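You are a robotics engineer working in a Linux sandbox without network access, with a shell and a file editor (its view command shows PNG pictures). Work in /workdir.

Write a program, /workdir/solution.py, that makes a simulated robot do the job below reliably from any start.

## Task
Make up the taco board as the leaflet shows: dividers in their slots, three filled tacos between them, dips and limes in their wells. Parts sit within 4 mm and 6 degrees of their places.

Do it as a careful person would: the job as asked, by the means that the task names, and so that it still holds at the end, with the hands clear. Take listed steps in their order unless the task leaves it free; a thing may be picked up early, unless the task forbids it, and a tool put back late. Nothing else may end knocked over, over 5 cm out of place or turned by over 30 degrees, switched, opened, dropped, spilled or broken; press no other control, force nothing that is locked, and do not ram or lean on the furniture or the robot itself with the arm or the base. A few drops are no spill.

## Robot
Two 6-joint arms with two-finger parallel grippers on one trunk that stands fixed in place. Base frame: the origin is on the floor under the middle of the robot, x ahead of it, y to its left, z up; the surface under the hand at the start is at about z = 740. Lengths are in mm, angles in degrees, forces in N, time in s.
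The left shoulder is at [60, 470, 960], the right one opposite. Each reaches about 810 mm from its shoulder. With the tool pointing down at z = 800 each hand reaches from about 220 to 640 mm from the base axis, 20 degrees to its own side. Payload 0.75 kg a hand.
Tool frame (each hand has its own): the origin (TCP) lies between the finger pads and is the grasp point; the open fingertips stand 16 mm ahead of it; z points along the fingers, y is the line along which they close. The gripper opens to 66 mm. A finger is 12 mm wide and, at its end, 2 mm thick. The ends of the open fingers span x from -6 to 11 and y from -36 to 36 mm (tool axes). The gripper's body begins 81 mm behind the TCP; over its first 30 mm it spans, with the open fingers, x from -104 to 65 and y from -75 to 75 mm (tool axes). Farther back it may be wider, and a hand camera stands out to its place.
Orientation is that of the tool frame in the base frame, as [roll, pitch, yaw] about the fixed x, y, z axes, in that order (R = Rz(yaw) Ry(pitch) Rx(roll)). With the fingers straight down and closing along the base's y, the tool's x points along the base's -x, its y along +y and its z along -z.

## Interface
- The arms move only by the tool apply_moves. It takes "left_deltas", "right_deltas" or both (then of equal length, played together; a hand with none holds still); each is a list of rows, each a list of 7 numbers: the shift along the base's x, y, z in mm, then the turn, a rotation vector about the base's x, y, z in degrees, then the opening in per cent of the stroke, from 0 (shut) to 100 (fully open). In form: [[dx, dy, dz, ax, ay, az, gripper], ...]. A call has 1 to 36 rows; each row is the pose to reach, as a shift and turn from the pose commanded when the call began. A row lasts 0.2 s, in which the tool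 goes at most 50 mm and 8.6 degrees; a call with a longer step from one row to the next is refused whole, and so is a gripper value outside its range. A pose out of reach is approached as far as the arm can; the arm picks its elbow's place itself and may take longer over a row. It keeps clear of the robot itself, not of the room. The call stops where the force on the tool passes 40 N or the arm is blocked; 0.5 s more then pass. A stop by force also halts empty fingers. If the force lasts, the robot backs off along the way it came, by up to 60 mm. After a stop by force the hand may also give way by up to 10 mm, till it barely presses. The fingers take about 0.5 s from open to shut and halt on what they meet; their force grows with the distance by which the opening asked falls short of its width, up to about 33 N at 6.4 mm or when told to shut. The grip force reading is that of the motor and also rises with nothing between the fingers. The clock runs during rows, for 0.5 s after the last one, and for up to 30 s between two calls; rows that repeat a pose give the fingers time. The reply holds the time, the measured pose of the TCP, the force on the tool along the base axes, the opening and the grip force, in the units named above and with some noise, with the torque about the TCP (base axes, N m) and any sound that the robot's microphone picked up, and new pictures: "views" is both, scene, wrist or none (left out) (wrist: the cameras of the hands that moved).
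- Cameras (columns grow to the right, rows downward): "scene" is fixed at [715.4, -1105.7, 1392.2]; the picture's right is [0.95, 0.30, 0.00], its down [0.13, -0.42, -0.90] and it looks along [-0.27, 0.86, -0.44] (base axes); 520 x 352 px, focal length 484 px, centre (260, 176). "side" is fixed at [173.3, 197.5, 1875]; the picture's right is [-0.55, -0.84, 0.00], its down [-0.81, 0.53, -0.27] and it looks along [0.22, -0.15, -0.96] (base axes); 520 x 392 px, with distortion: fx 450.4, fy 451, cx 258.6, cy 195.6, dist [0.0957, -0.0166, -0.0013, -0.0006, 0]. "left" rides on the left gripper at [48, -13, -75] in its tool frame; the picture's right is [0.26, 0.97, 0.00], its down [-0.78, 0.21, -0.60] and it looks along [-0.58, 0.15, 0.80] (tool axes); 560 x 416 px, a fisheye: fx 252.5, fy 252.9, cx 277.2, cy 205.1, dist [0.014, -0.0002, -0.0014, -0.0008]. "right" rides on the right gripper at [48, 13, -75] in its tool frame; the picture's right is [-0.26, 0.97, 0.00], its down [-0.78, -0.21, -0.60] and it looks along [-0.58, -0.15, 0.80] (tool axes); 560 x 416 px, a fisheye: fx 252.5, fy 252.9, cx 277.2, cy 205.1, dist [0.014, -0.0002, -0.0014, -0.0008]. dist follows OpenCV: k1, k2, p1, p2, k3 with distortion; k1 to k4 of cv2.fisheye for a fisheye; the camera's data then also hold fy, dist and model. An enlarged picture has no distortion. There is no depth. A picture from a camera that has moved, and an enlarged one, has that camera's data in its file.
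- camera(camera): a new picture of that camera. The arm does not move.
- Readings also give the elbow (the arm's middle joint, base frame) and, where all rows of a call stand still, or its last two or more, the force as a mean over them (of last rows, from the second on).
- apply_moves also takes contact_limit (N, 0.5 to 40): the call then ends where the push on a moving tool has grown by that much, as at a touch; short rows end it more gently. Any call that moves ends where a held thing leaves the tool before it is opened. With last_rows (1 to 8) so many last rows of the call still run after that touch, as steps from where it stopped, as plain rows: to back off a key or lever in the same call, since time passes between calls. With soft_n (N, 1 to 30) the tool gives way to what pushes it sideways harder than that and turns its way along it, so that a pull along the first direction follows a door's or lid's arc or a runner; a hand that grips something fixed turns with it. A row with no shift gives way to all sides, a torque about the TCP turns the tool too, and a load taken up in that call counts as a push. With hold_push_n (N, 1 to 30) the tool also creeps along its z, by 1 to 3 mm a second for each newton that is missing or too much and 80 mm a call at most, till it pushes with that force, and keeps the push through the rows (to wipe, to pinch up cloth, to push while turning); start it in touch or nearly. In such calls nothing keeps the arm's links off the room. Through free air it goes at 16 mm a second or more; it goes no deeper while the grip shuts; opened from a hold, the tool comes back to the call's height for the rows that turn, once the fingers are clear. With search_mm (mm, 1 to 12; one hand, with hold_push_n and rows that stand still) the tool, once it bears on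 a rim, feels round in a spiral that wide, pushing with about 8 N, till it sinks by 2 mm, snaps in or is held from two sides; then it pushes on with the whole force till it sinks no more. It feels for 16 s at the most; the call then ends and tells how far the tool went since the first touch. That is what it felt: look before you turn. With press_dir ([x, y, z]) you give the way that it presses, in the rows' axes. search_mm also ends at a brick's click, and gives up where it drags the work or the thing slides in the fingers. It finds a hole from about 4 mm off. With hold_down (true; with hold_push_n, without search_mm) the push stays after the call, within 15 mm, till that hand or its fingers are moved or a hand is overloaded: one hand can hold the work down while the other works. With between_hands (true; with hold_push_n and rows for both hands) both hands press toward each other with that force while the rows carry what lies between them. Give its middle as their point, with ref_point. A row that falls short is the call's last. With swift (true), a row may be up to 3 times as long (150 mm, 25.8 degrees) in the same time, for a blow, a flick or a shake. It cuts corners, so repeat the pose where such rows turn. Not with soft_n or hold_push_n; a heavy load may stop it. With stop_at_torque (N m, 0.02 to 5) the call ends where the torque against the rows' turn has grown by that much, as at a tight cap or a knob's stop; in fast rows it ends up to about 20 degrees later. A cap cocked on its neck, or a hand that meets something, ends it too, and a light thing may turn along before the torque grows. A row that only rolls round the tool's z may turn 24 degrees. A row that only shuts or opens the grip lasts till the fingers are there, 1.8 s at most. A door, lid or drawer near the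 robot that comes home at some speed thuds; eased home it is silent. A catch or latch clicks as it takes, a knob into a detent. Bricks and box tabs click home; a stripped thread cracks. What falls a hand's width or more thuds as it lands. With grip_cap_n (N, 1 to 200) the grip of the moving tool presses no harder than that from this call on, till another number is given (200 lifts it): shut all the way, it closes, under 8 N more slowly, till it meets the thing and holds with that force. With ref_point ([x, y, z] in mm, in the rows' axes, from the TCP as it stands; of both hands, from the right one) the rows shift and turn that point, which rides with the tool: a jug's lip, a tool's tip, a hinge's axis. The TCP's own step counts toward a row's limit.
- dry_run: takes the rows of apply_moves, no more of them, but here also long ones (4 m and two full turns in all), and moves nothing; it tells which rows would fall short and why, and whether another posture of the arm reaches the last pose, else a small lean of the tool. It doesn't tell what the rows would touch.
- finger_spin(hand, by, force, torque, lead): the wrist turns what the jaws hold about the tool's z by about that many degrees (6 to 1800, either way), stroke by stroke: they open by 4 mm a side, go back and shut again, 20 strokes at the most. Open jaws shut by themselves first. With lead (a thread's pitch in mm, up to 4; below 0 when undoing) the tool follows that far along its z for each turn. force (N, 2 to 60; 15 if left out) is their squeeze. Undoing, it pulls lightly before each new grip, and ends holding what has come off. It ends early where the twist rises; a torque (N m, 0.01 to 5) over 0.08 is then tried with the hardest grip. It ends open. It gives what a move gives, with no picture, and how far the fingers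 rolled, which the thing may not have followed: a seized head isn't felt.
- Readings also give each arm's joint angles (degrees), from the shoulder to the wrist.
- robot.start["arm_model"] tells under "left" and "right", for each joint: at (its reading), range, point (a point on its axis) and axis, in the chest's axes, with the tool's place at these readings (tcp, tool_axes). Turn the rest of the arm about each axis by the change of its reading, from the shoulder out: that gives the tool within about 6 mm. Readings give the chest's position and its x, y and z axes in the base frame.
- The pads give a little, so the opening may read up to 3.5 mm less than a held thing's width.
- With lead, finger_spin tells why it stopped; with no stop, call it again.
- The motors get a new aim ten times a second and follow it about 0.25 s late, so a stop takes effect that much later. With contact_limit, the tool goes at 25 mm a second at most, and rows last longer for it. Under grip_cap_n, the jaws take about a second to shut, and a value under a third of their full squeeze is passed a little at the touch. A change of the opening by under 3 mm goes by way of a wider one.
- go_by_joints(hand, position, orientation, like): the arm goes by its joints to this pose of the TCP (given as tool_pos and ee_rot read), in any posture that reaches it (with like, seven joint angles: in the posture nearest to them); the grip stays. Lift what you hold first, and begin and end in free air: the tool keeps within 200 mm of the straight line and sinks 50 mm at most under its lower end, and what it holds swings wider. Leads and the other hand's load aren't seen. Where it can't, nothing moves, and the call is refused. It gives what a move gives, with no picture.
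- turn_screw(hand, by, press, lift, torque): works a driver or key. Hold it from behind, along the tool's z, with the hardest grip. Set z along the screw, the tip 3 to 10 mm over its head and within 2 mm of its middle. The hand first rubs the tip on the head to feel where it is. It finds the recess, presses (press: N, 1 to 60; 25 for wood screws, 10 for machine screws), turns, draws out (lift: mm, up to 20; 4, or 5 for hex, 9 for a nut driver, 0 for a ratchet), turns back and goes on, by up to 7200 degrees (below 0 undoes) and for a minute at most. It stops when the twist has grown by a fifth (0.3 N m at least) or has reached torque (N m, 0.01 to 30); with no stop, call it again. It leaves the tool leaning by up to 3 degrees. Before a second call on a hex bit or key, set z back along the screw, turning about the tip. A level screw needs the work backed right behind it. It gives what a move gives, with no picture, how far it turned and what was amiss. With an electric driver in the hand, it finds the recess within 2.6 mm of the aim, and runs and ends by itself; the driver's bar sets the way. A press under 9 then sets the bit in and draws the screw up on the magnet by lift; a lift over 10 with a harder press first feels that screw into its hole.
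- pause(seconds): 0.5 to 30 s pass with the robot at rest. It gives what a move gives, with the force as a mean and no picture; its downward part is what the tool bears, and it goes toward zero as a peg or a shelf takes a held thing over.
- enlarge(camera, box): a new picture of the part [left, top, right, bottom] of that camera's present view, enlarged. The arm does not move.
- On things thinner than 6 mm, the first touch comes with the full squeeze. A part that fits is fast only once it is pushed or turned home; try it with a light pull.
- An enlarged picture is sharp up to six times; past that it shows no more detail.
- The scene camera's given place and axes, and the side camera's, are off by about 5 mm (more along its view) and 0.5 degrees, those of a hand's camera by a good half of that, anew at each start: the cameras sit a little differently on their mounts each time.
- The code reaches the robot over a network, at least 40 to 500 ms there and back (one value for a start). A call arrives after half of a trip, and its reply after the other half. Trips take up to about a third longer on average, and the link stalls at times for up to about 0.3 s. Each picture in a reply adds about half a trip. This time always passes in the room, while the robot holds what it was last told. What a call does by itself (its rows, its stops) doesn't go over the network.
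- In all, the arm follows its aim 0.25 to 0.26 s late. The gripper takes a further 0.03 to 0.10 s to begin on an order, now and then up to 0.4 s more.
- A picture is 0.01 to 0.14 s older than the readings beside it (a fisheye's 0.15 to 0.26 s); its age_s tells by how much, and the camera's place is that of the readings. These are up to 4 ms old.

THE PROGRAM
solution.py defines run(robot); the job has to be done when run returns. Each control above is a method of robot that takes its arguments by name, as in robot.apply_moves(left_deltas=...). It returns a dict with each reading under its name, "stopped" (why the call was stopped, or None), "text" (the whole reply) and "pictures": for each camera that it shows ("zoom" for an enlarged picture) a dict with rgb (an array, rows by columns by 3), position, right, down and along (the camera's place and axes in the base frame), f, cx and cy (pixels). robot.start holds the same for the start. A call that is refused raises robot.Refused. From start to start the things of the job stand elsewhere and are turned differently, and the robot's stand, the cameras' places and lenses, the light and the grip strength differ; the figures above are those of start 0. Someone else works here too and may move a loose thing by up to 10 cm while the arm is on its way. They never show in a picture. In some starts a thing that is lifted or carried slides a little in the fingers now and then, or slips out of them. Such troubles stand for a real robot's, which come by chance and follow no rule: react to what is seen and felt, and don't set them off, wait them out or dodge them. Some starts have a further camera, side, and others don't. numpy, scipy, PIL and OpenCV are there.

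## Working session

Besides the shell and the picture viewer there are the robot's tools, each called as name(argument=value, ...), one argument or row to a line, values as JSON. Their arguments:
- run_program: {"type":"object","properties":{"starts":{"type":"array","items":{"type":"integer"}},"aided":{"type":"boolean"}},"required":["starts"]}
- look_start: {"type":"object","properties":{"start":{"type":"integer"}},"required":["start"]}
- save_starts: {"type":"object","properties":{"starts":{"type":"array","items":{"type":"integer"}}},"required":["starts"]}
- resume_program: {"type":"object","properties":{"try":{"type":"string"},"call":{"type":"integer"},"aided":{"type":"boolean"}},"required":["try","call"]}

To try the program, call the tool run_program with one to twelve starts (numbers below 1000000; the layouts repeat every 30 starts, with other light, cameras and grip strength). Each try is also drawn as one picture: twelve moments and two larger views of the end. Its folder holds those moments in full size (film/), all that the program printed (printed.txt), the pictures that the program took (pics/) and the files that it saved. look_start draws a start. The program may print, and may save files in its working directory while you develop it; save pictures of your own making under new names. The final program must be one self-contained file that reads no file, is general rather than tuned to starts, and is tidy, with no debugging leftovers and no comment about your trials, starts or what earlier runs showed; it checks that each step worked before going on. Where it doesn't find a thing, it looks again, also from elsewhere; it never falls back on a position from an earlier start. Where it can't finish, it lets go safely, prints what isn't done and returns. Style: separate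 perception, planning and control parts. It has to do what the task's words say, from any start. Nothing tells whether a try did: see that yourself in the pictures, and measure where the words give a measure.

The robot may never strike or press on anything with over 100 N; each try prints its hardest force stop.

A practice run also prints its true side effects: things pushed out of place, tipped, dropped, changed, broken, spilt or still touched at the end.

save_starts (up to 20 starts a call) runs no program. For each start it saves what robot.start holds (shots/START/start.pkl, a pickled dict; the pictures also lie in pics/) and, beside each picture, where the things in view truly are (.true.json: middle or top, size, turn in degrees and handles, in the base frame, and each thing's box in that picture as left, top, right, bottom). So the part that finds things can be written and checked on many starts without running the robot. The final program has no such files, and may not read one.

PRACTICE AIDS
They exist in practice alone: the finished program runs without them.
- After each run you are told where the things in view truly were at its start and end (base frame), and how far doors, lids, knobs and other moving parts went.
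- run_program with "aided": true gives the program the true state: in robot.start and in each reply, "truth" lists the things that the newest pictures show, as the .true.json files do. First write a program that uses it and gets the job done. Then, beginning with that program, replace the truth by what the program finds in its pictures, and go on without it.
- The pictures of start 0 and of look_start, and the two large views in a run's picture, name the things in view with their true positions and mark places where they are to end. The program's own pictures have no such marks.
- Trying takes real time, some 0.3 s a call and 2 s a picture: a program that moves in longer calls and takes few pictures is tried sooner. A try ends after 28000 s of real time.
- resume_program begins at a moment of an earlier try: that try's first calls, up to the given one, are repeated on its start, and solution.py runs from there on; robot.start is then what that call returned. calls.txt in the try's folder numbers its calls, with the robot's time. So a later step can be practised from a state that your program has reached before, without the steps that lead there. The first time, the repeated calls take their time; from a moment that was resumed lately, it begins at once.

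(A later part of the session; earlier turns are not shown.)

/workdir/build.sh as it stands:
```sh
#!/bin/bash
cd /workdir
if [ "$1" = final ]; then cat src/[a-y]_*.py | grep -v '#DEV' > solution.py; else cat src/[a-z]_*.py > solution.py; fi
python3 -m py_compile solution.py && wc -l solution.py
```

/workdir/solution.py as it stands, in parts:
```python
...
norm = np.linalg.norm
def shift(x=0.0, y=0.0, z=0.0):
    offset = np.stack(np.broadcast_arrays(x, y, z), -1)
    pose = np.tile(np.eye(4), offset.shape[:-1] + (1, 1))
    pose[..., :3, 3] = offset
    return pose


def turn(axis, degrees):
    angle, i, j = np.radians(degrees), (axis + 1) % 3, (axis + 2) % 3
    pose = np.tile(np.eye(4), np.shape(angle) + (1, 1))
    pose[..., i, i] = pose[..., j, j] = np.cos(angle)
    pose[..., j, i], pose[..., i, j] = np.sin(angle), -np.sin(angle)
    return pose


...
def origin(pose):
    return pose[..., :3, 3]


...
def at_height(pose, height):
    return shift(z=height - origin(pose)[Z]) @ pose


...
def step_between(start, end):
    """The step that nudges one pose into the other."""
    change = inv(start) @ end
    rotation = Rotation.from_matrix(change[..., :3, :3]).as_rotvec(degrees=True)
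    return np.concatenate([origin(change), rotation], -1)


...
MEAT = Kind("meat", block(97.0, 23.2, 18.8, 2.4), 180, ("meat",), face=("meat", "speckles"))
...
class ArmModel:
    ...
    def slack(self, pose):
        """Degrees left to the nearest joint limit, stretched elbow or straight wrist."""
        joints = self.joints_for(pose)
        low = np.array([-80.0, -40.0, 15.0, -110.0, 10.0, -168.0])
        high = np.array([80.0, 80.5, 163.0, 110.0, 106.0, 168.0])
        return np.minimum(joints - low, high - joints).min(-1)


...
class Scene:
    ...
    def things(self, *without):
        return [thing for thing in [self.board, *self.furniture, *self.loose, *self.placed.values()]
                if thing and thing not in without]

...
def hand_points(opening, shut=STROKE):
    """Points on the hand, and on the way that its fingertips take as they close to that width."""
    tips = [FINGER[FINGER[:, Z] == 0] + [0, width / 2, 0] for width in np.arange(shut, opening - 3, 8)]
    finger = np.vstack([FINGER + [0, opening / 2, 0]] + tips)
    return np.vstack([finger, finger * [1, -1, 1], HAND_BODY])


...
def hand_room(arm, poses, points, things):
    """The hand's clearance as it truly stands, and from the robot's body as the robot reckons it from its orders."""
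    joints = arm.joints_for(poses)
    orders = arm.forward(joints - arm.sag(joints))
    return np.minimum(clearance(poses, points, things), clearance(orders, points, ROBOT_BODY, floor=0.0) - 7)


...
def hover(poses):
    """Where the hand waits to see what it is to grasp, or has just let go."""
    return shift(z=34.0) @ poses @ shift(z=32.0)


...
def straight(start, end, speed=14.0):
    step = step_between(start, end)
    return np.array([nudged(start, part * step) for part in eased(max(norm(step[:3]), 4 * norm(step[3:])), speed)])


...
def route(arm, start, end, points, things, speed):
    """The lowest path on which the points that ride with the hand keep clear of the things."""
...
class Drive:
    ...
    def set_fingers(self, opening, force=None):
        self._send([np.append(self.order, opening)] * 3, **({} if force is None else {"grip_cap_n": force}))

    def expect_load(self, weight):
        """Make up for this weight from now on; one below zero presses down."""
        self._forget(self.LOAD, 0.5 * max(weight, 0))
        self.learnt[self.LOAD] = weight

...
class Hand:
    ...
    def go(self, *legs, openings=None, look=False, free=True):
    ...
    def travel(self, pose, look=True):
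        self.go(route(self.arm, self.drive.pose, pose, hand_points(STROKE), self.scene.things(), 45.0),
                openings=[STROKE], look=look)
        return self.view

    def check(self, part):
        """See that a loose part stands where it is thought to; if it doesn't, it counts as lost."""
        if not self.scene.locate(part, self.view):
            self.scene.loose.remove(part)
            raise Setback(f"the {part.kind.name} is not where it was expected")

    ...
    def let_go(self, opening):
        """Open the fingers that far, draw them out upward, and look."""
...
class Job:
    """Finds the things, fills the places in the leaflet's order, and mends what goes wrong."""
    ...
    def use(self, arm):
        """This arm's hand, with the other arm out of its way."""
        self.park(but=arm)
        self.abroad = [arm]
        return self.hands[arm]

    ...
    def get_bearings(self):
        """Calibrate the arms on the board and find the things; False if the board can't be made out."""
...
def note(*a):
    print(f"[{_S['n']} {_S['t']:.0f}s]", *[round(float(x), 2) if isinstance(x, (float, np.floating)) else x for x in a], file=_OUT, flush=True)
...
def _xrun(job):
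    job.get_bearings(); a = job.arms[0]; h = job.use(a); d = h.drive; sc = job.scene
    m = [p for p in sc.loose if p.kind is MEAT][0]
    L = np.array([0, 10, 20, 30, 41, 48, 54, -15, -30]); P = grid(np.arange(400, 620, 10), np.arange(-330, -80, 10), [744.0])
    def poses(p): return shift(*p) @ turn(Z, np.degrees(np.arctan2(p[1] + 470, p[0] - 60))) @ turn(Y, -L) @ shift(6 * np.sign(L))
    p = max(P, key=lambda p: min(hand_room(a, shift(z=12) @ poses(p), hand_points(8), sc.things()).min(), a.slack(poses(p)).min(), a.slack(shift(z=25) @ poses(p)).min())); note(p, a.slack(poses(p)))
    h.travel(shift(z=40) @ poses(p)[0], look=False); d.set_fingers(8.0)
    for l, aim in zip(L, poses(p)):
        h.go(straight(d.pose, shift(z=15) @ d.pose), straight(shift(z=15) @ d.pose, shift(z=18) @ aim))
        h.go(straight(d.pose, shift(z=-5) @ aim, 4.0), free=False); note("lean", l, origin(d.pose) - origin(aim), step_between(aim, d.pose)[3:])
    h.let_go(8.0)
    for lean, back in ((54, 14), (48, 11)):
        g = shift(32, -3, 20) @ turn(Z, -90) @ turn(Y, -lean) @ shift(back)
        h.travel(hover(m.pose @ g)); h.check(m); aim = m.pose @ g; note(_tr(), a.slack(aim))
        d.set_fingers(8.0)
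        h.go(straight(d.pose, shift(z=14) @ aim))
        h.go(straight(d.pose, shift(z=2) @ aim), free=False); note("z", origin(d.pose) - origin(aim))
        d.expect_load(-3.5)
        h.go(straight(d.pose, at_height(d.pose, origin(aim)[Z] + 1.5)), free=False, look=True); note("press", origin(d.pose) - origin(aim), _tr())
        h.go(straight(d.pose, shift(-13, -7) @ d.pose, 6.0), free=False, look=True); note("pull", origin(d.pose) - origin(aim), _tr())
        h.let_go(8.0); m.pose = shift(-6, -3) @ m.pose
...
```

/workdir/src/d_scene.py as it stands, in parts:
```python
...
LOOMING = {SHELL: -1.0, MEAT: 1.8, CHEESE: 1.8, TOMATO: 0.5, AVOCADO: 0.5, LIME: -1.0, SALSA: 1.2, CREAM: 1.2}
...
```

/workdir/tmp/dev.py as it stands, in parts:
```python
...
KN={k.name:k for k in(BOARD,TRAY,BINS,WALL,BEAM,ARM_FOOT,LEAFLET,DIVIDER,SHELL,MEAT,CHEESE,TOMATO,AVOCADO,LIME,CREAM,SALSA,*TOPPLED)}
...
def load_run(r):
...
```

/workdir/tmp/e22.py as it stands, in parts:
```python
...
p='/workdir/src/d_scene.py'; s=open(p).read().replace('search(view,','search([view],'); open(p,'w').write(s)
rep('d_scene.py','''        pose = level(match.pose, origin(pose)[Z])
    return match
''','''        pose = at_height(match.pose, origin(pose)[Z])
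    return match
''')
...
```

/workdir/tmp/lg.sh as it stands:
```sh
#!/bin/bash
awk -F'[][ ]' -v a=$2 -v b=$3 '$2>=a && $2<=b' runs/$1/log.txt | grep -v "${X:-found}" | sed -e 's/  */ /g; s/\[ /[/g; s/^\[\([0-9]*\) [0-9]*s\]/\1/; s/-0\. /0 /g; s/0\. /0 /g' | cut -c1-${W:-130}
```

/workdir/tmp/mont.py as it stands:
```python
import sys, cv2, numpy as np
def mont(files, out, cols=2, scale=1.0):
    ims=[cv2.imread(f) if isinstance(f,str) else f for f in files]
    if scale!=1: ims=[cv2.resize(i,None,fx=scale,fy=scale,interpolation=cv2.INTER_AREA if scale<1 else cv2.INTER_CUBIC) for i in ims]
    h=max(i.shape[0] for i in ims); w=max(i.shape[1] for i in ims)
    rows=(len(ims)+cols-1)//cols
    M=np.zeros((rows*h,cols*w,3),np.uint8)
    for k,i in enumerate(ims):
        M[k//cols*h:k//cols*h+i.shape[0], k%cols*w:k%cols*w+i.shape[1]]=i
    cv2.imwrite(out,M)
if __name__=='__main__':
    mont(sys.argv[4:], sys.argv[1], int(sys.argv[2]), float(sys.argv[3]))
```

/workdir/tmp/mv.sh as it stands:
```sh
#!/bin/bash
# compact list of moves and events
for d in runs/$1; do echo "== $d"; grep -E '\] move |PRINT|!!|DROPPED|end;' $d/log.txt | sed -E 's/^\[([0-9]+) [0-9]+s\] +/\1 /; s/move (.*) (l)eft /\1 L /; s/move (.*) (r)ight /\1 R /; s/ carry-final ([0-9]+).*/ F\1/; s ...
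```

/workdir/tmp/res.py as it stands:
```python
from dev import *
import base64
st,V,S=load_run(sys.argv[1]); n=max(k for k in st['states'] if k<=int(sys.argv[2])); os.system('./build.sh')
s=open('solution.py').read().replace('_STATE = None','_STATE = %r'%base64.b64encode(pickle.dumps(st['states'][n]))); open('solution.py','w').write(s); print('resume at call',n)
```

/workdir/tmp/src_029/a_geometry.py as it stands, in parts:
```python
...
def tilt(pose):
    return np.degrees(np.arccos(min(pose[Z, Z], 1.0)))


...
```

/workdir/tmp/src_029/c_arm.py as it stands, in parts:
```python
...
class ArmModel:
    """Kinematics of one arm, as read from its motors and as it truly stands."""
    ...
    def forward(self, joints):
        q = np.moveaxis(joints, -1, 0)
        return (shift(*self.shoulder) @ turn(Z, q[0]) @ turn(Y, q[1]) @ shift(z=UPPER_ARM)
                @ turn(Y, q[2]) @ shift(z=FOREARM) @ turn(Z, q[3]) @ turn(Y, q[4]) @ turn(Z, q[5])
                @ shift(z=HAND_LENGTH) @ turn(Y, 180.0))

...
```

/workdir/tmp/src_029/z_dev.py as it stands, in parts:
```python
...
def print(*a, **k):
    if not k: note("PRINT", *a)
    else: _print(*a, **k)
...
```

resume_program(
  try="029_start354",
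  call=173,
  aided=true,
)

```text
start 354: the program crashed; ended at 629 s after 5 calls; force stops 0; side effects: none; picture: runs/032_start354/film.png
truly, at the start (base frame, mm): taco board middle [553.0, 147.0, 752.0], turned -89.0 degrees; taco divider middle [409.0, 568.0, 766.0], turned -90.0 degrees; taco divider middle [409.0, 508.0, 766.0], turned -90.0 degrees; taco divider middle [409.0, 448.0, 766.0], turned -90.0 degrees; taco divider middle [409.0, 388.0, 766.0], turned -90.0 degrees; stand-up shell middle [377.0, 670.0, 770.0], turned -68.0 degrees; taco meat portion middle [602.0, -112.0, 754.0], turned 4.0 degrees; cheese stick middle [479.0, -78.0, 750.0], turned -90.0 degrees; tomato slice middle [333.0, 213.0, 746.0], turned 111.0 degrees; stand-up shell middle [569.0, 478.0, 774.0], turned -90.0 degrees; taco meat portion middle [745.0, -230.0, 750.0], turned -152.0 degrees; cheese stick middle [331.0, 107.0, 746.0], turned -21.0 degrees; avocado slice middle [379.0, -134.0, 750.0], turned -90.0 degrees; stand-up shell middle [553.0, 401.0, 774.0], turned -102.0 degrees; taco meat portion middle [538.0, -166.0, 754.0], turned 16.0 degrees; cheese stick middle [443.0, -195.0, 750.0], turned 105.0 degrees
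truly, at the end (base frame, mm): taco board middle [554.0, 146.0, 752.0], turned -88.0 degrees; taco divider middle [583.0, 283.0, 776.0], turned -89.0 degrees; taco divider middle [586.0, 147.0, 776.0], turned -88.0 degrees; taco divider middle [589.0, 79.0, 776.0], turned 91.0 degrees; taco divider middle [585.0, 215.0, 776.0], turned -88.0 degrees; stand-up shell middle [588.0, 113.0, 794.0], turned -88.0 degrees; taco meat portion middle [586.0, 181.0, 777.0], turned 92.0 degrees; cheese stick middle [479.0, -78.0, 750.0], turned -90.0 degrees; tomato slice middle [333.0, 213.0, 746.0], turned 111.0 degrees; stand-up shell middle [586.0, 182.0, 794.0], turned -88.0 degrees; taco meat portion middle [745.0, -230.0, 750.0], turned -152.0 degrees; cheese stick middle [331.0, 107.0, 746.0], turned -21.0 degrees; avocado slice middle [379.0, -134.0, 750.0], turned -90.0 degrees; stand-up shell middle [584.0, 249.0, 794.0], turned -89.0 degrees; taco meat portion middle [584.0, 247.0, 777.0], turned 91.0 degrees; cheese stick middle [443.0, -195.0, 750.0], turned 105.0 degrees
Traceback (most recent call last):
  File "solution.py", line 2349, in run
    try: _run0(robot)
         ~~~~~^^^^^^^
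  File "solution.py", line 2316, in run
    Job(robot).run()
    ~~~~~~~~~~~~~~^^
  File "solution.py", line 2397, in _xrun
    h.go(straight(d.pose, shift(z=15) @ d.pose), straight(shift(z=15) @ d.pose, shift(z=18) @ aim))
    ~~~~^^^^^^^^^^^^^^^^^^^^^^^^^^^^^^^^^^^^^^^^^^^^^^^^^^^^^^^^^^^^^^^^^^^^^^^^^^^^^^^^^^^^^^^^^^^
  File "solution.py", line 1885, in go
    raise Setback(f"the {self.arm.side} arm was held up on its way")
<run_path>.Setback: the right arm was held up on its way
```

```bash
cd /workdir; W=190 tmp/lg.sh 032_start354 170 260
```

```text
174 [610 -90 744.] [-15.2 -15.2 -2.9 8. 5.2 -7.3 -75.3 -15.2 -15.2]
177 !! right hand out of reach, approached as far as the arm can: row 13 (row 13: joint 2 at its end (1 is at the shoulder); short by 8.0 mm and 0.0 degrees)
178 end; wall 31.67 cpu 3.3
```

```bash
cd /workdir; export OMP_NUM_THREADS=1; python3 - <<'E'
s=open('solution.py').read()
a=s.index("    p = max(P, key=lambda p: min(hand_room"); b=s.index("        h.go(straight(d.pose, shift(z=-5) @ aim, 4.0)")
s=s[:a]+'''    A = np.array([poses(p) for p in P]); Q = [np.minimum.reduce([hand_room(a, shift(z=12) @ A[:, i], hand_points(8), sc.things()) * 2 - 12, a.slack(A[:, i]), a.slack(shift(z=25) @ A[:, i]), 0 * P[:, 0] + 6]) - norm(P - [560, -260, 744], axis=1) / 200 for i in range(len(L))]
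    aims = [A[q.argmax(), i] for i, q in enumerate(Q)]; note(np.max(Q, 1), origin(np.array(aims))[:, :2].ravel())
    h.travel(shift(z=40) @ aims[0], look=False); d.set_fingers(8.0)
    for l, aim, q in zip(L, aims, np.max(Q, 1)):
        if q < 0: continue
        h.go(route(a, d.pose, shift(z=30) @ aim, hand_points(8), sc.things(), 30.0), straight(shift(z=30) @ aim, shift(z=16) @ aim))
'''+s[b:]
s=s.replace("step_between(aim, d.pose)[3:])\n    h.let_go(8.0)","step_between(aim, d.pose)[3:])\n        h.go(straight(d.pose, shift(z=30) @ d.pose))\n    h.let_go(8.0)")
open('solution.py','w').write(s)
E
```

```text
(no output)
```

resume_program(
  try="029_start354",
  call=173,
  aided=true,
)

```text
start 354: the program ran to its end; ended at 714 s after 33 calls; force stops 0; side effects: none; picture: runs/033_start354/film.png
truly, at the start (base frame, mm): taco board middle [553.0, 147.0, 752.0], turned -89.0 degrees; taco divider middle [409.0, 568.0, 766.0], turned -90.0 degrees; taco divider middle [409.0, 508.0, 766.0], turned -90.0 degrees; taco divider middle [409.0, 448.0, 766.0], turned -90.0 degrees; taco divider middle [409.0, 388.0, 766.0], turned -90.0 degrees; stand-up shell middle [377.0, 670.0, 770.0], turned -68.0 degrees; taco meat portion middle [602.0, -112.0, 754.0], turned 4.0 degrees; cheese stick middle [479.0, -78.0, 750.0], turned -90.0 degrees; tomato slice middle [333.0, 213.0, 746.0], turned 111.0 degrees; stand-up shell middle [569.0, 478.0, 774.0], turned -90.0 degrees; taco meat portion middle [745.0, -230.0, 750.0], turned -152.0 degrees; cheese stick middle [331.0, 107.0, 746.0], turned -21.0 degrees; avocado slice middle [379.0, -134.0, 750.0], turned -90.0 degrees; stand-up shell middle [553.0, 401.0, 774.0], turned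 -102.0 degrees; taco meat portion middle [538.0, -166.0, 754.0], turned 16.0 degrees; cheese stick middle [443.0, -195.0, 750.0], turned 105.0 degrees
truly, at the end (base frame, mm): taco board middle [554.0, 146.0, 752.0], turned -88.0 degrees; taco divider middle [583.0, 283.0, 776.0], turned -89.0 degrees; taco divider middle [586.0, 147.0, 776.0], turned -88.0 degrees; taco divider middle [589.0, 79.0, 776.0], turned 91.0 degrees; taco divider middle [585.0, 215.0, 776.0], turned -88.0 degrees; stand-up shell middle [588.0, 113.0, 794.0], turned -88.0 degrees; taco meat portion middle [586.0, 181.0, 777.0], turned 92.0 degrees; cheese stick middle [479.0, -78.0, 750.0], turned -90.0 degrees; tomato slice middle [333.0, 213.0, 746.0], turned 111.0 degrees; stand-up shell middle [586.0, 182.0, 794.0], turned -88.0 degrees; taco meat portion middle [745.0, -230.0, 750.0], turned -152.0 degrees; cheese stick middle [331.0, 107.0, 746.0], turned -21.0 degrees; avocado slice middle [379.0, -134.0, 750.0], turned -90.0 degrees; stand-up shell middle [584.0, 249.0, 794.0], turned -89.0 degrees; taco meat portion middle [584.0, 247.0, 777.0], turned 91.0 degrees; cheese stick middle [443.0, -195.0, 750.0], turned 105.0 degrees
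```

```bash
cd /workdir; W=190 tmp/lg.sh 033_start354 170 260
```

```text
174 [3.2 0.1 2.6 -5. -12.3 -12.8 -76. 3.2 1.9] [420 -330 405.5 -327.8 465.3 -328.1 535. -328.5 594.1 -208. 613.4 -107.8 563.3 -258.6 394.6 -332.2 395.2 -332. ]
178 lean 0 [-0.4 -0.1 -0.9] [0 0.2 -0.2]
181 lean 10 [1.1 0.1 -0.5] [0 0 0.1]
184 lean 20 [0.2 -1.3 0.3] [-0.1 0.2 0 ]
187 lean -15 [2.1 1. -1.4] [0.1 -0.2 0.1]
190 lean -30 [0.6 0.3 1.5] [0.2 0.1 0 ]
191 opened 8.0 [0 0 0.]
193 #112 locate meat [1.6 -2. -0.6 0 0 -0.7] 0.5 0.76 1.0
193 [([745.0, -230.0, 750.0], -152.0)] 1.99
196 z [-1.1 -0.2 0.7]
197 press [-3. 1.2 0 ] [([745.0, -230.0, 750.0], -152.0)]
198 pull [-18.1 -5.3 0 ] [([745.0, -230.0, 750.0], -152.0)]
198 opened 9.0 [0 0 0.]
200 #113 locate meat [-0.6 -6.8 -0.3 0 0 0.1] 0.46 0.79 1.0
200 [([745.0, -230.0, 750.0], -152.0)] 0.81
203 z [1.3 -0.5 3.4]
204 press [2.1 -0.4 2.9] [([745.0, -230.0, 750.0], -152.0)]
205 pull [-12.3 -6.7 2.8] [([745.0, -230.0, 750.0], -152.0)]
205 opened 9.0 [0 0 0.]
206 end; wall 119.23 cpu 3.59
```

```bash
cd /workdir; export OMP_NUM_THREADS=1; cat > tmp/t31.py <<'E'
from dev import *
import re
R=[]
for d in sorted(glob.glob('runs/029_*')):
    st,V,S=load_run(d[5:]); kind=None
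    for l in open(d+'/log.txt'):
        m=re.match(r'\[(\d+) \d+s\] move (.*) (left|right) ',l)
        if m: kind=m[2]
        m=re.match(r'\[(\d+) \d+s\] +gauged \[(.*)\] (.*)',l)
        if m:
            n=int(m[1]); z=float(m[2].split()[2]); v=V[n]; a=ArmModel(v['side'],st); h=a.forward(v['joints'])
            R.append((int(d[-3:]),kind,v['side'],z-LOOMING.get(KN[kind],0),v['joints'][1],norm((origin(h)-a.shoulder)[:2]),tilt(h),float(m[3])))
for side in('left','right'):
  for lo in range(200,760,70):
    r=[x for x in R if x[2]==side and lo<=x[5]<lo+70 and x[7]>.4]
    if r: print(side,lo,len(r),np.round([np.mean([x[3] for x in r]),np.std([x[3] for x in r])],1))
print([(x[0],x[1][:4],x[2][0],round(x[3],1),int(x[5])) for x in R if x[5]>670])
print([(x[1][:4],round(x[3],1),int(x[5])) for x in R if x[0]==354 and x[2]=='right'])
E
python3 tmp/t31.py
```

```text
left 200 8 [-0.4  2.2]
left 270 55 [-0.4  1. ]
left 340 46 [-0.2  0.9]
left 410 62 [-0.3  0.9]
left 480 77 [-0.5  1.2]
left 550 86 [-0.4  1.4]
left 620 53 [-0.8  2.4]
left 690 14 [0.2 3. ]
right 200 4 [0.3 0.3]
right 270 21 [0.1 1.3]
right 340 41 [0.2 1.5]
right 410 50 [0.6 1.9]
right 480 33 [0.3 1.3]
right 550 31 [-0.1  1.4]
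right 620 37 [-0.3  1.2]
right 690 12 [-0.2  1.2]
[(320, 'meat', 'l', 0.3, 678), (320, 'meat', 'l', -0.5, 698), (320, 'sals', 'r', -1.2, 693), (320, 'sals', 'r', -0.6, 715), (321, 'meat', 'r', -2.6, 686), (321, 'meat', 'r', -3.5, 703), (321, 'meat', 'r', -1.1, 675), (321, 'meat', 'r', -1.8, 689), (321, 'crea', 'r', 0.7, 679), (322, 'meat', 'l', -2.1, 670), (322, 'chee', 'l', -4.4, 670), (323, 'chee', 'r', -1.1, 696), (323, 'chee', 'r', -0.4, 718), (326, 'chee', 'l', -0.4, 704), (326, 'chee', 'l', -0.7, 730), (326, 'chee', 'r', -0.7, 676), (326, 'chee', 'r', -1.3, 679), (326, 'chee', 'r', -1.8, 694), (327, 'crea', 'r', 1.6, 690), (327, 'crea', 'r', 2.3, 705), (328, 'meat', 'r', -2.5, 698), (328, 'meat', 'r', -1.9, 679), (329, 'chee', 'r', 0.1, 689), (329, 'chee', 'r', -0.4, 705), (329, 'lime', 'l', 3.4, 722), (329, 'lime', 'l', 3.5, 721), (329, 'lime', 'l', 3.4, 723), (329, 'lime', 'l', -4.9, 721), (329, 'lime', 'l', 3.4, 721), (329, 'lime', 'l', 4.2, 745), (334, 'meat', 'l', 0.4, 703), (334, 'meat', 'l', 0.4, 725), (334, 'meat', 'l', -4.5, 707), (334, 'meat', 'l', -2.8, 731), (334, 'meat', 'l', -1.4, 696), (334, 'meat', 'l', -2.2, 713), (334, 'crea', 'r', -1.0, 712), (334, 'crea', 'r', -0.4, 737), (347, 'divi', 'r', -1.3, 678), (347, 'shel', 'r', -1.4, 680), (347, 'meat', 'r', -1.1, 684), (347, 'meat', 'r', -0.5, 702), (347, 'avoc', 'l', -0.7, 688), (354, 'meat', 'r', 1.2, 702)]
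[('meat', 2.0, 561), ('meat', -1.1, 562), ('meat', 0.9, 638), ('meat', -0.2, 651), ('meat', 1.2, 702)]
```

```bash
cd /workdir; cat > tmp/t32.py <<'E'
import re,glob,numpy as np,collections
R=collections.defaultdict(list); T=collections.defaultdict(list)
for d in sorted(glob.glob('runs/02[2-9]_*')):
    for l in open(d+'/log.txt'):
        m=re.match(r'\[(\d+) \d+s\] move (.*) (left|right) (\S+)',l)
        if m: kind=m[2]; man=m[4]; e=[list(map(float,x.split())) for x in re.findall(r'\[([-\d. ]+)\]',l)]; lean=-round(e[2][2]); roll=e[2][1]; side=m[3][0]
        m=re.match(r'\[(\d+) \d+s\] +(at grasp|touch) \[(.*?)\]',l)
        if m and abs(roll)<1:
            z=float(m[3].split()[2])
            if m[2]=='touch': T[lean].append(f'{kind[:2]}{z}')
            elif kind in('cheese','tomato slice','avocado slice'): R[lean].append(z)
for k in sorted(R): print(k,len(R[k]),np.round(np.percentile(R[k],[10,50,90]),1))
for k in sorted(T): print(k,*T[k])
E
python3 tmp/t32.py
```

```text
-40 2 [-0.4 -0.2 -0. ]
-24 4 [-1.8 -0.9  1.6]
-16 1 [-1.9 -1.9 -1.9]
-8 7 [-1.9 -1.5 -0.5]
0 71 [-2.1 -1.   1. ]
8 118 [-2.1 -0.8  0.9]
16 49 [-2.6 -1.   0.9]
24 15 [-0.2  0.7  3. ]
30 10 [-1.6 -0.   2.5]
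36 17 [-0.7  0.3  2.2]
41 5 [0.6 1.5 2.6]
46 3 [-1.1  1.3  2.4]
-32 me4.5 to0.0 to0.3 ly0.1
-24 to0.5 ch0.8
-16 ch0.9
-8 av4.8 to-0.3 av0.3 me1.4
0 me1.3 me6.2 me6.2 me6.2 me6.3 me6.0 me1.1 av-0.0 av2.2 ch0.6 ch0.7 me1.7 me1.0 me0.8 ch-0.2 me1.8 ch0.2 me16.3 me0.7 av0.3 ch-0.2 ch2.1 to0.0 ch0.7 ch0.9 ch0.6 ly-1.6 ly-0.1 me2.2 me2.4 me2.0 ch1.0
8 ch0.7 sh1.5 me0.5 ch0.7 me1.7 me0.7 me0.0 me0.8 av0.7 av-0.1 ch0.6 ly0.5 me1.2
16 ch-0.2 ch0.2 me6.7 ch-0.1 av1.8 me1.8 to0.6 ch1.9 ch1.2 ch1.4
24 me1.9 me1.1 me3.4 ch3.0
30 to0.8 to0.0
36 me2.9 ch2.9
41 me3.1 me0.2 me1.5 me6.5 me6.6
```

```bash
cd /workdir; export OMP_NUM_THREADS=1; python3 tmp/res.py 029_start354 174; cat >> solution.py <<'E'

def _tr(): return [(t['centre'], t['yaw']) for t in _S["truth"] or [] if 'meat' in t['name'] and t['centre'][1] < -150]
def _xrun(job):
    job.get_bearings(); a = job.arms[0]; h = job.use(a); d = h.drive; sc = job.scene
    m = [p for p in sc.loose if p.kind is MEAT][0]
    for lean, aside, pull in ((46, -3, 7), (44, -3, 7), (41, 5, 14)):
        g = shift(32, aside, 23) @ turn(Z, -90) @ turn(Y, -lean) @ shift(6)
        h.travel(hover(m.pose @ g)); h.check(m); aim = m.pose @ g; note(_tr(), a.slack(aim))
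        d.set_fingers(8.0)
        h.go(straight(d.pose, shift(z=12) @ aim))
        h.go(straight(d.pose, aim), free=False); note("z", origin(d.pose) - origin(aim))
        d.expect_load(-3.5)
        h.go(straight(d.pose, at_height(d.pose, origin(aim)[Z] + 1.5)), free=False, look=True); note("press", origin(d.pose) - origin(aim), tilt(d.pose), _tr())
        h.go(straight(d.pose, shift(-.88 * pull, -.47 * pull) @ d.pose, 6.0), free=False, look=True); note("pull", origin(d.pose) - origin(aim), tilt(d.pose), _tr())
        h.let_go(8.0); m.pose = shift(-3, -1.5) @ m.pose
Job.run = _xrun
E
```

```text
2386 solution.py
resume at call 173
```

resume_program(
  try="029_start354",
  call=173,
  aided=true,
)

```text
start 354: the program ran to its end; ended at 674 s after 22 calls; force stops 0; side effects: none; picture: runs/034_start354/film.png
truly, at the start (base frame, mm): taco board middle [553.0, 147.0, 752.0], turned -89.0 degrees; taco divider middle [409.0, 568.0, 766.0], turned -90.0 degrees; taco divider middle [409.0, 508.0, 766.0], turned -90.0 degrees; taco divider middle [409.0, 448.0, 766.0], turned -90.0 degrees; taco divider middle [409.0, 388.0, 766.0], turned -90.0 degrees; stand-up shell middle [377.0, 670.0, 770.0], turned -68.0 degrees; taco meat portion middle [602.0, -112.0, 754.0], turned 4.0 degrees; cheese stick middle [479.0, -78.0, 750.0], turned -90.0 degrees; tomato slice middle [333.0, 213.0, 746.0], turned 111.0 degrees; stand-up shell middle [569.0, 478.0, 774.0], turned -90.0 degrees; taco meat portion middle [745.0, -230.0, 750.0], turned -152.0 degrees; cheese stick middle [331.0, 107.0, 746.0], turned -21.0 degrees; avocado slice middle [379.0, -134.0, 750.0], turned -90.0 degrees; stand-up shell middle [553.0, 401.0,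 774.0], turned -102.0 degrees; taco meat portion middle [538.0, -166.0, 754.0], turned 16.0 degrees; cheese stick middle [443.0, -195.0, 750.0], turned 105.0 degrees
truly, at the end (base frame, mm): taco board middle [554.0, 146.0, 752.0], turned -88.0 degrees; taco divider middle [583.0, 283.0, 776.0], turned -89.0 degrees; taco divider middle [586.0, 147.0, 776.0], turned -88.0 degrees; taco divider middle [589.0, 79.0, 776.0], turned 91.0 degrees; taco divider middle [585.0, 215.0, 776.0], turned -88.0 degrees; stand-up shell middle [588.0, 113.0, 794.0], turned -88.0 degrees; taco meat portion middle [586.0, 181.0, 777.0], turned 92.0 degrees; cheese stick middle [479.0, -78.0, 750.0], turned -90.0 degrees; tomato slice middle [333.0, 213.0, 746.0], turned 111.0 degrees; stand-up shell middle [586.0, 182.0, 794.0], turned -88.0 degrees; taco meat portion middle [727.0, -240.0, 750.0], turned -152.0 degrees; cheese stick middle [331.0, 107.0, 746.0], turned -21.0 degrees; avocado slice middle [379.0, -134.0, 750.0], turned -90.0 degrees; stand-up shell middle [584.0, 249.0, 794.0], turned -89.0 degrees; taco meat portion middle [584.0, 247.0, 777.0], turned 91.0 degrees; cheese stick middle [443.0, -195.0, 750.0], turned 105.0 degrees
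```

```bash
cd /workdir; W=190 tmp/lg.sh 034_start354 170 260; for s in 329 325 323 321 334 327 322 328; do W=42 tmp/mv.sh "029_*$s"; done
```

```text
175 #112 locate meat [0.9 -2.2 -0.3 0 0 -0.5] 0.43 0.81 1.0
175 [([745.0, -230.0, 750.0], -152.0)] 0.71
178 z [1.1 0.5 3.7]
179 press [2.1 0.1 3.6] 46.73 [([745.0, -230.0, 750.0], -152.0)]
180 pull [-5.4 -3.3 3.7] 46.3 [([745.0, -230.0, 750.0], -152.0)]
180 opened 7.7 [0 0 0.]
182 #113 locate meat [0.6 -3.1 -0.3 0 0 0.1] 0.42 0.82 1.0
182 [([745.0, -230.0, 750.0], -152.0)] -0.56
185 z [2.6 0.7 3.8]
186 !! right hand out of reach, approached as far as the arm can: row 1 (row 1: joint 2 at its end (1 is at the shoulder); short by 8.0 mm and 1.0 degrees)
186 press [2.9 0.7 3.4] 44.81 [([747.0, -229.0, 750.0], -153.0)]
187 pull [-5.6 -4.3 3.7] 44.18 [([738.0, -234.0, 750.0], -153.0)]
187 opened 8.9 [0 0 0.]
189 #114 locate meat [-1.9 5.6 0 0 0 -0.3] 0.43 0.87 1.0
189 [([738.0, -234.0, 750.0], -153.0)] 3.19
192 z [1.5 0.5 3.6]
193 press [2.1 0.8 3.2] 41.23 [([740.0, -234.0, 750.0], -153.0)]
194 pull [-10.6 -5.2 3.3] 40.78 [([727.0, -239.0, 750.0], -152.0)]
194 opened 8.9 [0 0 0.]
195 end; wall 89.02 cpu 1.86
== runs/029_start329
37 divider L F0|47 divider L F0|57 divider L F0|69 divider L F0|80 shell L F0|91 shell L F0|102 shell L F0|113 meat R c4|123 meat L F2|135 meat R c4|145 meat L F2|156 meat L drag-f0|166 meat R c4|173 fingers missed the meat.|173 meat R c5|185 meat L F2|196 cheese L F3|199 cheese LOST|204 cheese L F4|217 cheese R c2|227 cheese L F1|228 cheese SHIFTED|228 cheese L F2|239 cheese R c6|249 cheese L F1|261 tomato slice L F1|277 avocado slice R c7|287 avocado slice L F1|302 tomato slice R c2|313 tomato slice L F1|316 tomato slice SHIFTED|316 tomato slice L F1|325 lime L F3|326 lime SHIFTED|326 lime L F3|329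 lime SHIFTED|334 lime L F3|335 lime SHIFTED|335 lime L F3|338 lime SHIFTED|342 upturned lime R c2|344 upturned lime SHIFTED|344 upturned lime R c9|345 upturned lime SHIFTED|348 upturned lime R c2|351 upturned lime SHIFTED|351 upturned lime R c2|354 upturned lime SHIFTED|359 lime L F3|360 lime SHIFTED|360 lime L F3|363 lime SHIFTED|368 lime L F2|369 lime SHIFTED|369 lime L F3|372 lime LOST|377 lime L F4|378 lime SHIFTED|378 lime L F5|392 lime R F1|407 salsa dip R F1|412 fingers missed the salsa dip.|412 salsa dip R F1|426 cream dip L F0|444 The taco board is made up.|444 end; wall 2617.99 cpu 210.02|
== runs/029_start325
27 divider L F0|37 divider L F0|48 divider L F0|60 divider R F4|61 divider LOST|65 lying divider R drag4|67 lying divider SHIFTED|67 lying divider R drag4|74 lying divider LOST|77 lying divider R drag0|78 lying divider SHIFTED|78 lying divider R drag0|85 lying divider R drag0|92 lying divider LOST|96 divider L F5|98 divider LOST|105 divider L F1|106 divider LOST|109 divider L F1|123 shell L F0|134 shell L F0|144 shell L F0|158 meat R c4|159 meat SHIFTED|159 meat R c4|171 meat L F2|182 meat R c5|193 meat L F3|204 meat R c5|205 meat SHIFTED|205 meat R c8|219 meat L F3|228 cheese L F1|229 cheese SHIFTED|229 cheese L F1|243 cheese R c3|244 cheese SHIFTED|244 cheese R c3|256 cheese L F1|269 cheese R c3|270 cheese SHIFTED|270 cheese R c3|280 cheese L F2|281 cheese SHIFTED|281 cheese L F2|292 cheese L drag-f0|300 cheese L drag-f0|308 tomato slice R c1|319 tomato slice L F1|333 avocado slice R c1|334 avocado slice SHIFTED|334 avocado slice R c1|344 avocado slice L F1|357 tomato slice R c2|368 tomato slice L F1|379 lime R c1|380 lime SHIFTED|380 lime R c1|390 lime L F0|402 lime R F1|414 salsa dip R F1|425 cream dip R F0|442 The taco board is made up.|442 end; wall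 4104.41 cpu 1372.81|
== runs/029_start323
27 divider L F0|42 divider L F0|56 divider L F0|68 divider L F1|79 shell L F0|89 shell L F0|99 shell L F0|109 meat R c4|120 meat L F2|126 !! stopped in row 21 (left hand): held|128 SLIP|135 meat L F2|145 meat R c4|157 meat L F3|167 meat R c6|171 meat SHIFTED|171 meat R c4|173 meat SHIFTED|176 meat R c6|180 meat SHIFTED|180 meat R c4|182 meat SHIFTED|185 meat R c6|189 meat LOST|192 meat R c5|193 meat SHIFTED|193 meat R c6|204 meat L F4|215 cheese R c3|225 cheese L F2|235 cheese L drag-f0|244 cheese R c3|254 cheese L F2|264 cheese R c8|276 cheese L F1|287 tomato slice L F1|298 avocado slice L F1|309 tomato slice R c2|319 tomato slice L F1|329 lime R F3|342 lime L F0|354 lime R F0|367 salsa dip R F0|377 cream dip R F0|393 The taco board is made up.|393 end; wall 2493.0 cpu 234.83|
== runs/029_start321
27 divider L F0|37 divider L F0|47 divider L F0|58 divider L F1|72 shell L F0|84 shell L F0|95 shell L F0|107 meat R c3|118 meat L F2|128 meat R c3|138 meat L F2|150 meat R c6|155 fingers missed the meat.|155 meat R c7|166 meat L F2|175 meat L drag-f2|183 a shell is no longer in its place.|183 shell L shove-f0|195 cheese L F1|207 cheese R c2|219 cheese L F1|230 cheese R F6|242 cheese LOST|250 tomato slice R c1|260 tomato slice L F1|266 fingers missed the tomato slice.|266 tomato slice L F1|279 avocado slice L F3|291 avocado slice L drag-f0|298 avocado slice L drag-f0|307 tomato slice R c2|317 tomato slice L F1|327 tomato slice L drag-f0|336 lime R F3|350 !! right hand out of reach, approached|356 lime can't be placed as it is held.|356 lime R F3|371 lime R F0|382 salsa dip R F0|411 cream dip R F1|424 cream dip R F0|441 The taco board is made up.|441 end; wall 2242.17 cpu 88.69|
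== runs/029_start334
26 divider L F0|43 divider L F0|54 divider L F0|65 divider L F0|76 shell L F0|88 shell L F0|97 shell L F0|110 meat R c6|122 meat L F2|134 meat L drag-f0|143 meat L F8|154 meat L c14|155 meat SHIFTED|155 meat L c14|160 fingers missed the meat.|160 meat L c15|170 meat L F2|182 a shell is no longer in its place.|182 shell L shove-f0|192 cheese L F3|204 cheese L drag-f0|214 cheese R c2|215 cheese SHIFTED|215 cheese R c2|225 cheese L F1|228 cheese SHIFTED|229 cheese R c3|239 cheese L F1|249 cheese R drag1|257 cheese L F2|258 cheese SHIFTED|258 cheese L F3|268 tomato slice L F0|278 avocado slice L F3|288 tomato slice R c2|289 tomato slice SHIFTED|289 tomato slice R c2|300 tomato slice L F1|310 lime R c1|320 lime L F0|331 lime R F3|342 salsa dip R c1|352 salsa dip L F0|353 salsa dip SHIFTED|353 salsa dip L F0|364 cream dip R c5|375 cream dip L F0|376 cream dip SHIFTED|376 cream dip L F0|392 The taco board is made up.|392 end; wall 2457.62 cpu 362.61|
== runs/029_start327
27 divider L F0|40 divider L F0|52 divider L F0|62 divider L F0|74 shell L F0|77 shell LOST|80 shell L F0|90 shell L F0|100 shell L F0|112 shell L shove-f0|122 meat R c3|132 meat L F2|142 meat L drag-f0|150 meat R c3|157 !! stopped in row 12 (right hand): hel|159 SLIP|162 meat R c3|172 meat L F2|185 meat R c4|194 fingers missed the meat.|194 meat R c4|207 meat L F2|219 meat L drag-f0|227 cheese L F1|238 cheese L F1|249 cheese R drag6|258 cheese L drag1|265 cheese L F2|274 tomato slice L F1|286 avocado slice R c1|296 avocado slice L F1|309 tomato slice R c2|322 tomato slice L F1|335 lime R c1|346 lime L F0|358 lime R F1|373 lime can't be placed as it is held.|373 lime R F1|387 salsa dip R F0|400 cream dip R F1|416 The taco board is made up.|416 end; wall 2966.64 cpu 582.11|
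== runs/029_start322
27 divider L F0|39 divider L F0|49 divider L F0|59 divider L F0|70 shell L F0|81 shell L F0|91 shell L F0|101 meat L F4|107 fingers missed the meat.|107 meat L F5|117 !! stopped in row 11 (left hand): held|119 SLIP|127 meat L F6|142 meat R c4|153 meat L F3|164 meat R c4|176 meat L F3|186 cheese R c3|197 cheese L F2|207 cheese L drag-f0|215 cheese R c3|226 cheese L F2|237 cheese L drag-f0|245 cheese R c4|256 cheese L F2|266 tomato slice L F1|276 avocado slice L F1|287 tomato slice R c2|298 tomato slice L F1|308 lime R c1|318 lime L F0|331 lime R F1|346 salsa dip R F2|358 cream dip R F0|374 The taco board is made up.|374 end; wall 1887.43 cpu 88.53|
== runs/029_start328
27 divider L F0|39 divider L F0|51 divider L F0|61 divider L F0|74 shell L F0|84 shell L F0|94 shell L F0|105 meat R c3|116 meat L F3|127 meat R c3|138 meat L F3|149 meat R drag6|158 meat R c8|169 meat L F2|180 cheese R c2|190 cheese L F2|201 cheese R c3|207 !! stopped in row 10 (right hand): hel|209 SLIP|212 cheese R c3|224 cheese L F2|237 cheese R drag7|244 cheese R c9|257 cheese L F2|267 tomato slice L F3|268 tomato slice LOST|272 tomato slice R c1|283 tomato slice L F1|297 avocado slice R drag1|298 avocado slice SHIFTED|298 avocado slice R c5|308 avocado slice L F1|319 tomato slice R c7|329 tomato slice L F1|344 lime L F0|357 lime R F0|367 salsa dip R F1|379 cream dip R F0|380 cream dip SHIFTED|380 cream dip R F0|395 The taco board is made up.|395 end; wall 2486.07 cpu 318.69|
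```

```bash
cd /workdir; for s in 325 334 328; do echo == $s; grep -B2 'stands otherwise' runs/029_start$s/log.txt | grep -E '#' | sed -e 's/  */ /g; s/\[ /[/g; s/^\[\([0-9]*\) [0-9]*s\]/\1/; s/-0\. /0 /g; s/0\. /0 /g' | cut -c1-80 | tail -18; done; W=120 tmp/lg.sh 029_start329 325 335; W=120 tmp/lg.sh 029_start323 167 176
```

```text
== 325
67 #33 tray tray [-1.8 0.5 0 0 0 -0.2] 0.64 0.69 0.31
67 #34 locate lying divider [16.8 -4.7 0 0 0 1.7] 0.32 0.34 0.94
78 #39 tray tray [3.9 -16.9 -0.2 0 0 3.8] 0.66 0.73 0.56
78 #40 locate lying divider [-14. 6.6 0.1 0 0 0.2] 0.36 0.45 1.0
159 #98 tray tray [-1.2 -5.6 0.2 0 0 0.1] 0.66 0.33 0.26
159 #99 locate meat [-0.6 -12. 0.2 0 0 2.8] 0.34 0.71 1.0
205 #139 tray tray [0.5 0.8 0.3 0 0 0.1] 0.65 0.65 0.17
205 #140 locate meat [-4.8 -14. -0.2 0 0 4.1] 0.41 0.84 0.71
229 #158 locate cheese [-6.2 -4. -0.4 0 0 0.2] 0.82 0.81 1.0
244 #173 near avocado slice [-2.6 0.5 0.1 0 0 -1.5] 0.59 0.92 0.25
244 #174 locate cheese [6.6 -20.8 0.3 0 0 3.4] 0.64 0.93 1.0
270 #195 near avocado slice [-2.9 -1.8 -0.4 0 0 -2.7] 0.44 0.71 0.51
270 #196 locate cheese [3.7 -21.1 0.4 0 0 3. ] 0.62 0.89 1.0
281 #202 locate cheese [-4.7 -2.5 0 0 0 0 ] 0.72 0.78 1.0
334 #249 tray tray [2. 1.8 -0.3 0 0 -0.2] 0.6 0.59 0.5
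334 #250 locate avocado slice [0 0 0 0 0 0.] 0.69 0.65 1.0
380 #286 tray tray [-2.2 -3. -0.3 0 0 0 ] 0.69 0.54 0.3
380 #287 locate lime [10.4 -10.1 -0.4 0 0 0 ] 0.5 0.9 1.0
== 334
155 #109 tray tray [3.1 0.3 0 0 0 0 ] 0.51 0.3 0.17
155 #110 locate meat [-1.8 7.5 0.1 0 0 -2.5] 0.32 0.72 0.99
215 #163 near salsa dip [2. 1.1 1.1 0 0 0 ] 0.7 0.68 0.68
215 #164 locate cheese [-7.1 1.7 1. 0 0 -0.2] 0.57 0.74 1.0
228 #175 locate cheese [61.5 13.3 4.4 0 0 0 ] 0.68 0.69 0.89
258 #200 tray tray [7.1 -0.4 0.2 0 0 0 ] 0.83 0.91 0.38
258 #201 locate cheese [6.8 -0.8 1.2 0 -0.1 -0.4] 0.56 0.88 1.0
289 #245 tray tray [-3.5 0.9 0 0 0 0.5] 0.72 0.65 0.57
289 #246 locate tomato slice [-6.6 2.5 0.1 0 0 0.3] 0.59 0.81 1.0
353 #292 locate salsa dip [4.6 -6.9 0.7 0 0 0 ] 0.63 0.64 1.0
376 #305 locate cream dip [-9.2 -4.9 0.7 0 0 0 ] 0.63 0.55 1.0
== 328
298 #200 tray tray [-10.5 8.4 0.3 0 0 3.5] 0.32 0.59 0.51
298 #201 locate avocado slice [33.6 -13.2 -0.1 0 0 2.9] 0.57 0.92 0.85
380 #263 tray tray [-0.1 1.7 0.1 0 0 0.1] 0.49 0.78 0.32
380 #264 locate cream dip [-31.5 8.2 0.4 0 0 0 ] 0.68 0.52 1.0
325 #235 board board [0.6 0 0.7 0 0 0.1] 0.66 0.32 0.28
325 #236 locate shell [-0.3 0.2 -0.9 0 0 0.3] 0.61 0.51 0.78
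325 #237 locate tomato slice [0.8 0.2 0.1 0 0 0.3] 0.64 0.88 1.0
325 #238 layer meat [0.2 -0.1 0 0 0 -0.5] 0.5 0.21 0.33
325 #239 layer cheese [0.1 0.3 0.3 0 0 -0.2] 0.52 0.29 0.65
325 RESULT tomato slice [0.7 -0.2 -0.2 0.2] [1.1 1.2 -0.3 -1.2] [0.1 0.3 -0.1 0.9]
325 move lime left carry-final 3.01 60.0 [296.7 -219.6 744. ] [389.9 261.3 754.7] [-75. 0 -46.] [1.5 -5.6 21.2]
326 #240 tray tray [5.2 4.9 -0.1 0 0 -0.5] 0.32 0.13 0.41
326 #241 locate lime [8.3 -8.1 1.4 -0.1 0 0 ] 0.45 0.8 1.0
326 PRINT Looking again: the lime stands otherwise than expected.
326 move lime left carry-final 3.58 60.0 [305. -227.7 744. ] [389.9 261.3 754.7] [-75. 0 -50.] [1.6 -5.9 21.8]
327 #242 tray tray [8.5 6.1 0 0 0 -0.5] 0.38 0.03 0.37
327 #243 locate lime [-0.5 1. 1.8 0 0 0 ] 0.46 0.78 1.0
327 gauged [-0.3 0.9 2.4 0 0 0 ] 0.51
329 #244 locate lime [0.2 -9.5 0.7 0 0 0 ] 0.28 0.68 1.0
329 PRINT Looking again: the lime stands otherwise than expected.
333 fallen lime [298.7 -222.4 749.2] 3.78 0.51 0.7 flat 0.48
333 fallen lime [652.5 -503.1 739.9] 0.0 0.0 0.0 flat 0.57
333 fallen lime [591.1 -425.8 740.3] 0.0 0.0 0.0 flat 0.6
333 fallen lime [591.1 -425.8 740.3] 0.0 0.0 0.0 flat 0.58
333 fallen upturned lime [300 -218.9 753.2] 4.64 0.47 0.64 flat 0.65
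333 fallen upturned lime [658.3 -504.1 740 ] 0.0 0.0 0.0 flat 0.57
333 fallen upturned lime [603.3 -424.6 740.2] 0.0 0.0 0.0 flat 0.69
333 fallen upturned lime [698.1 -539.8 739.8] 0.0 0.0 0.0 flat 0.56
333 fallen upturned lime [603.2 -424.4 740.2] 0.0 0.0 0.0 flat 0.67
333 fallen upturned lime [742.9 -568.8 740.2] 0.0 0.0 0.0 flat 0.87
334 move lime left carry-final 3.17 60.0 [298.7 -222.4 744. ] [389.9 261.3 754.7] [-75. 0 -46.] [1.5 -5.6 21.2]
335 #245 tray tray [6.4 4.9 -0.1 0 0 -0.5] 0.4 0.07 0.38
335 #246 locate lime [6.1 -4.5 1.5 -0.1 0 0 ] 0.45 0.82 1.0
335 PRINT Looking again: the lime stands otherwise than expected.
335 move lime left carry-final 3.58 60.0 [304.6 -227.1 744. ] [389.9 261.3 754.7] [-75. 0 -50.] [1.6 -5.9 21.8]
167 move meat right carry 6.09 34.0 [425.9 -387.4 740 ] [467.7 -12. 764.3] [0 0 -8.] [-15.2 0 5.4]
169 #122 near lime [-4.3 1.3 -1.7 0 0 0 ] 0.4 0.81 1.0
169 #123 near lime [0.2 1.5 -0.9 0 0 0 ] 0.49 0.81 0.69
169 #124 tray tray [2.3 0.9 0.1 0 0 -0.1] 0.47 0.72 0.36
169 #125 locate meat [0 0.2 5.2 0 0 -0.3] 0.5 0.22 1.0
169 gauged [-1.1 0 5. 0 0 0.1] 0.53
171 #126 locate meat [8.7 20.5 0 0 0 0.9] 0.41 0.13 0.73
171 PRINT Looking again: the meat stands otherwise than expected.
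171 move meat right carry 4.52 39.0 [413.5 -406.1 740 ] [468. -24. 764.3] [180 0 -8.] [-0.8 0 5.4]
173 #127 near lime [0 0 0 0 0 -0.] 0.0 0.0 0.0
173 #128 tray tray [-5.2 -1.3 0 0 0 0 ] 0.54 0.14 0.19
173 #129 locate meat [-8.9 -20.9 0.6 0 0 -0.6] 0.44 0.93 1.0
173 PRINT Looking again: the meat stands otherwise than expected.
176 fallen upended meat [388.5 -383.4 738.7] 5.13 0.38 0.65 flat 0.8
176 fallen upended meat [756.6 -395.1 726.9] 7.99 0.23 -0.0 flat 0.0
176 fallen upended meat [385.4 -384.2 747.6] 37.94 0.35 0.74 flat 0.58
176 fallen upended meat [428.3 -391.2 744.7] 28.06 0.39 0.69 flat 0.79
176 fallen upended meat [439.1 -393.1 731.2] 37.11 0.37 0.69 flat 0.8
176 fallen upended meat [389.6 -378.4 724.3] 2.85 0.33 0.59 flat 0.59
176 fallen upended meat [388.3 -374.2 731.1] 35.37 0.33 0.68 flat 0.63
176 fallen meat [424.4 -387.8 745.6] 5.65 0.56 0.87 flat 1.13
176 fallen meat [424.4 -387.8 745.6] 5.6 0.56 0.87 flat 1.13
176 fallen meat [425. -387.9 743.7] 5.68 0.61 0.87 flat 1.17
176 fallen meat on its side [425.8 -381.4 742.8] 26.2 0.49 0.87 flat 0.99
176 fallen meat on its side [425.9 -381.4 742.5] 26.34 0.48 0.87 flat 0.99
176 fallen meat on its side [425.8 -381.4 742.6] 26.27 0.49 0.87 flat 0.95
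176 move meat right carry 6.11 34.0 [425. -387.9 740 ] [467.7 -12. 764.3] [0 0 -8.] [-15.2 0 5.4]
```

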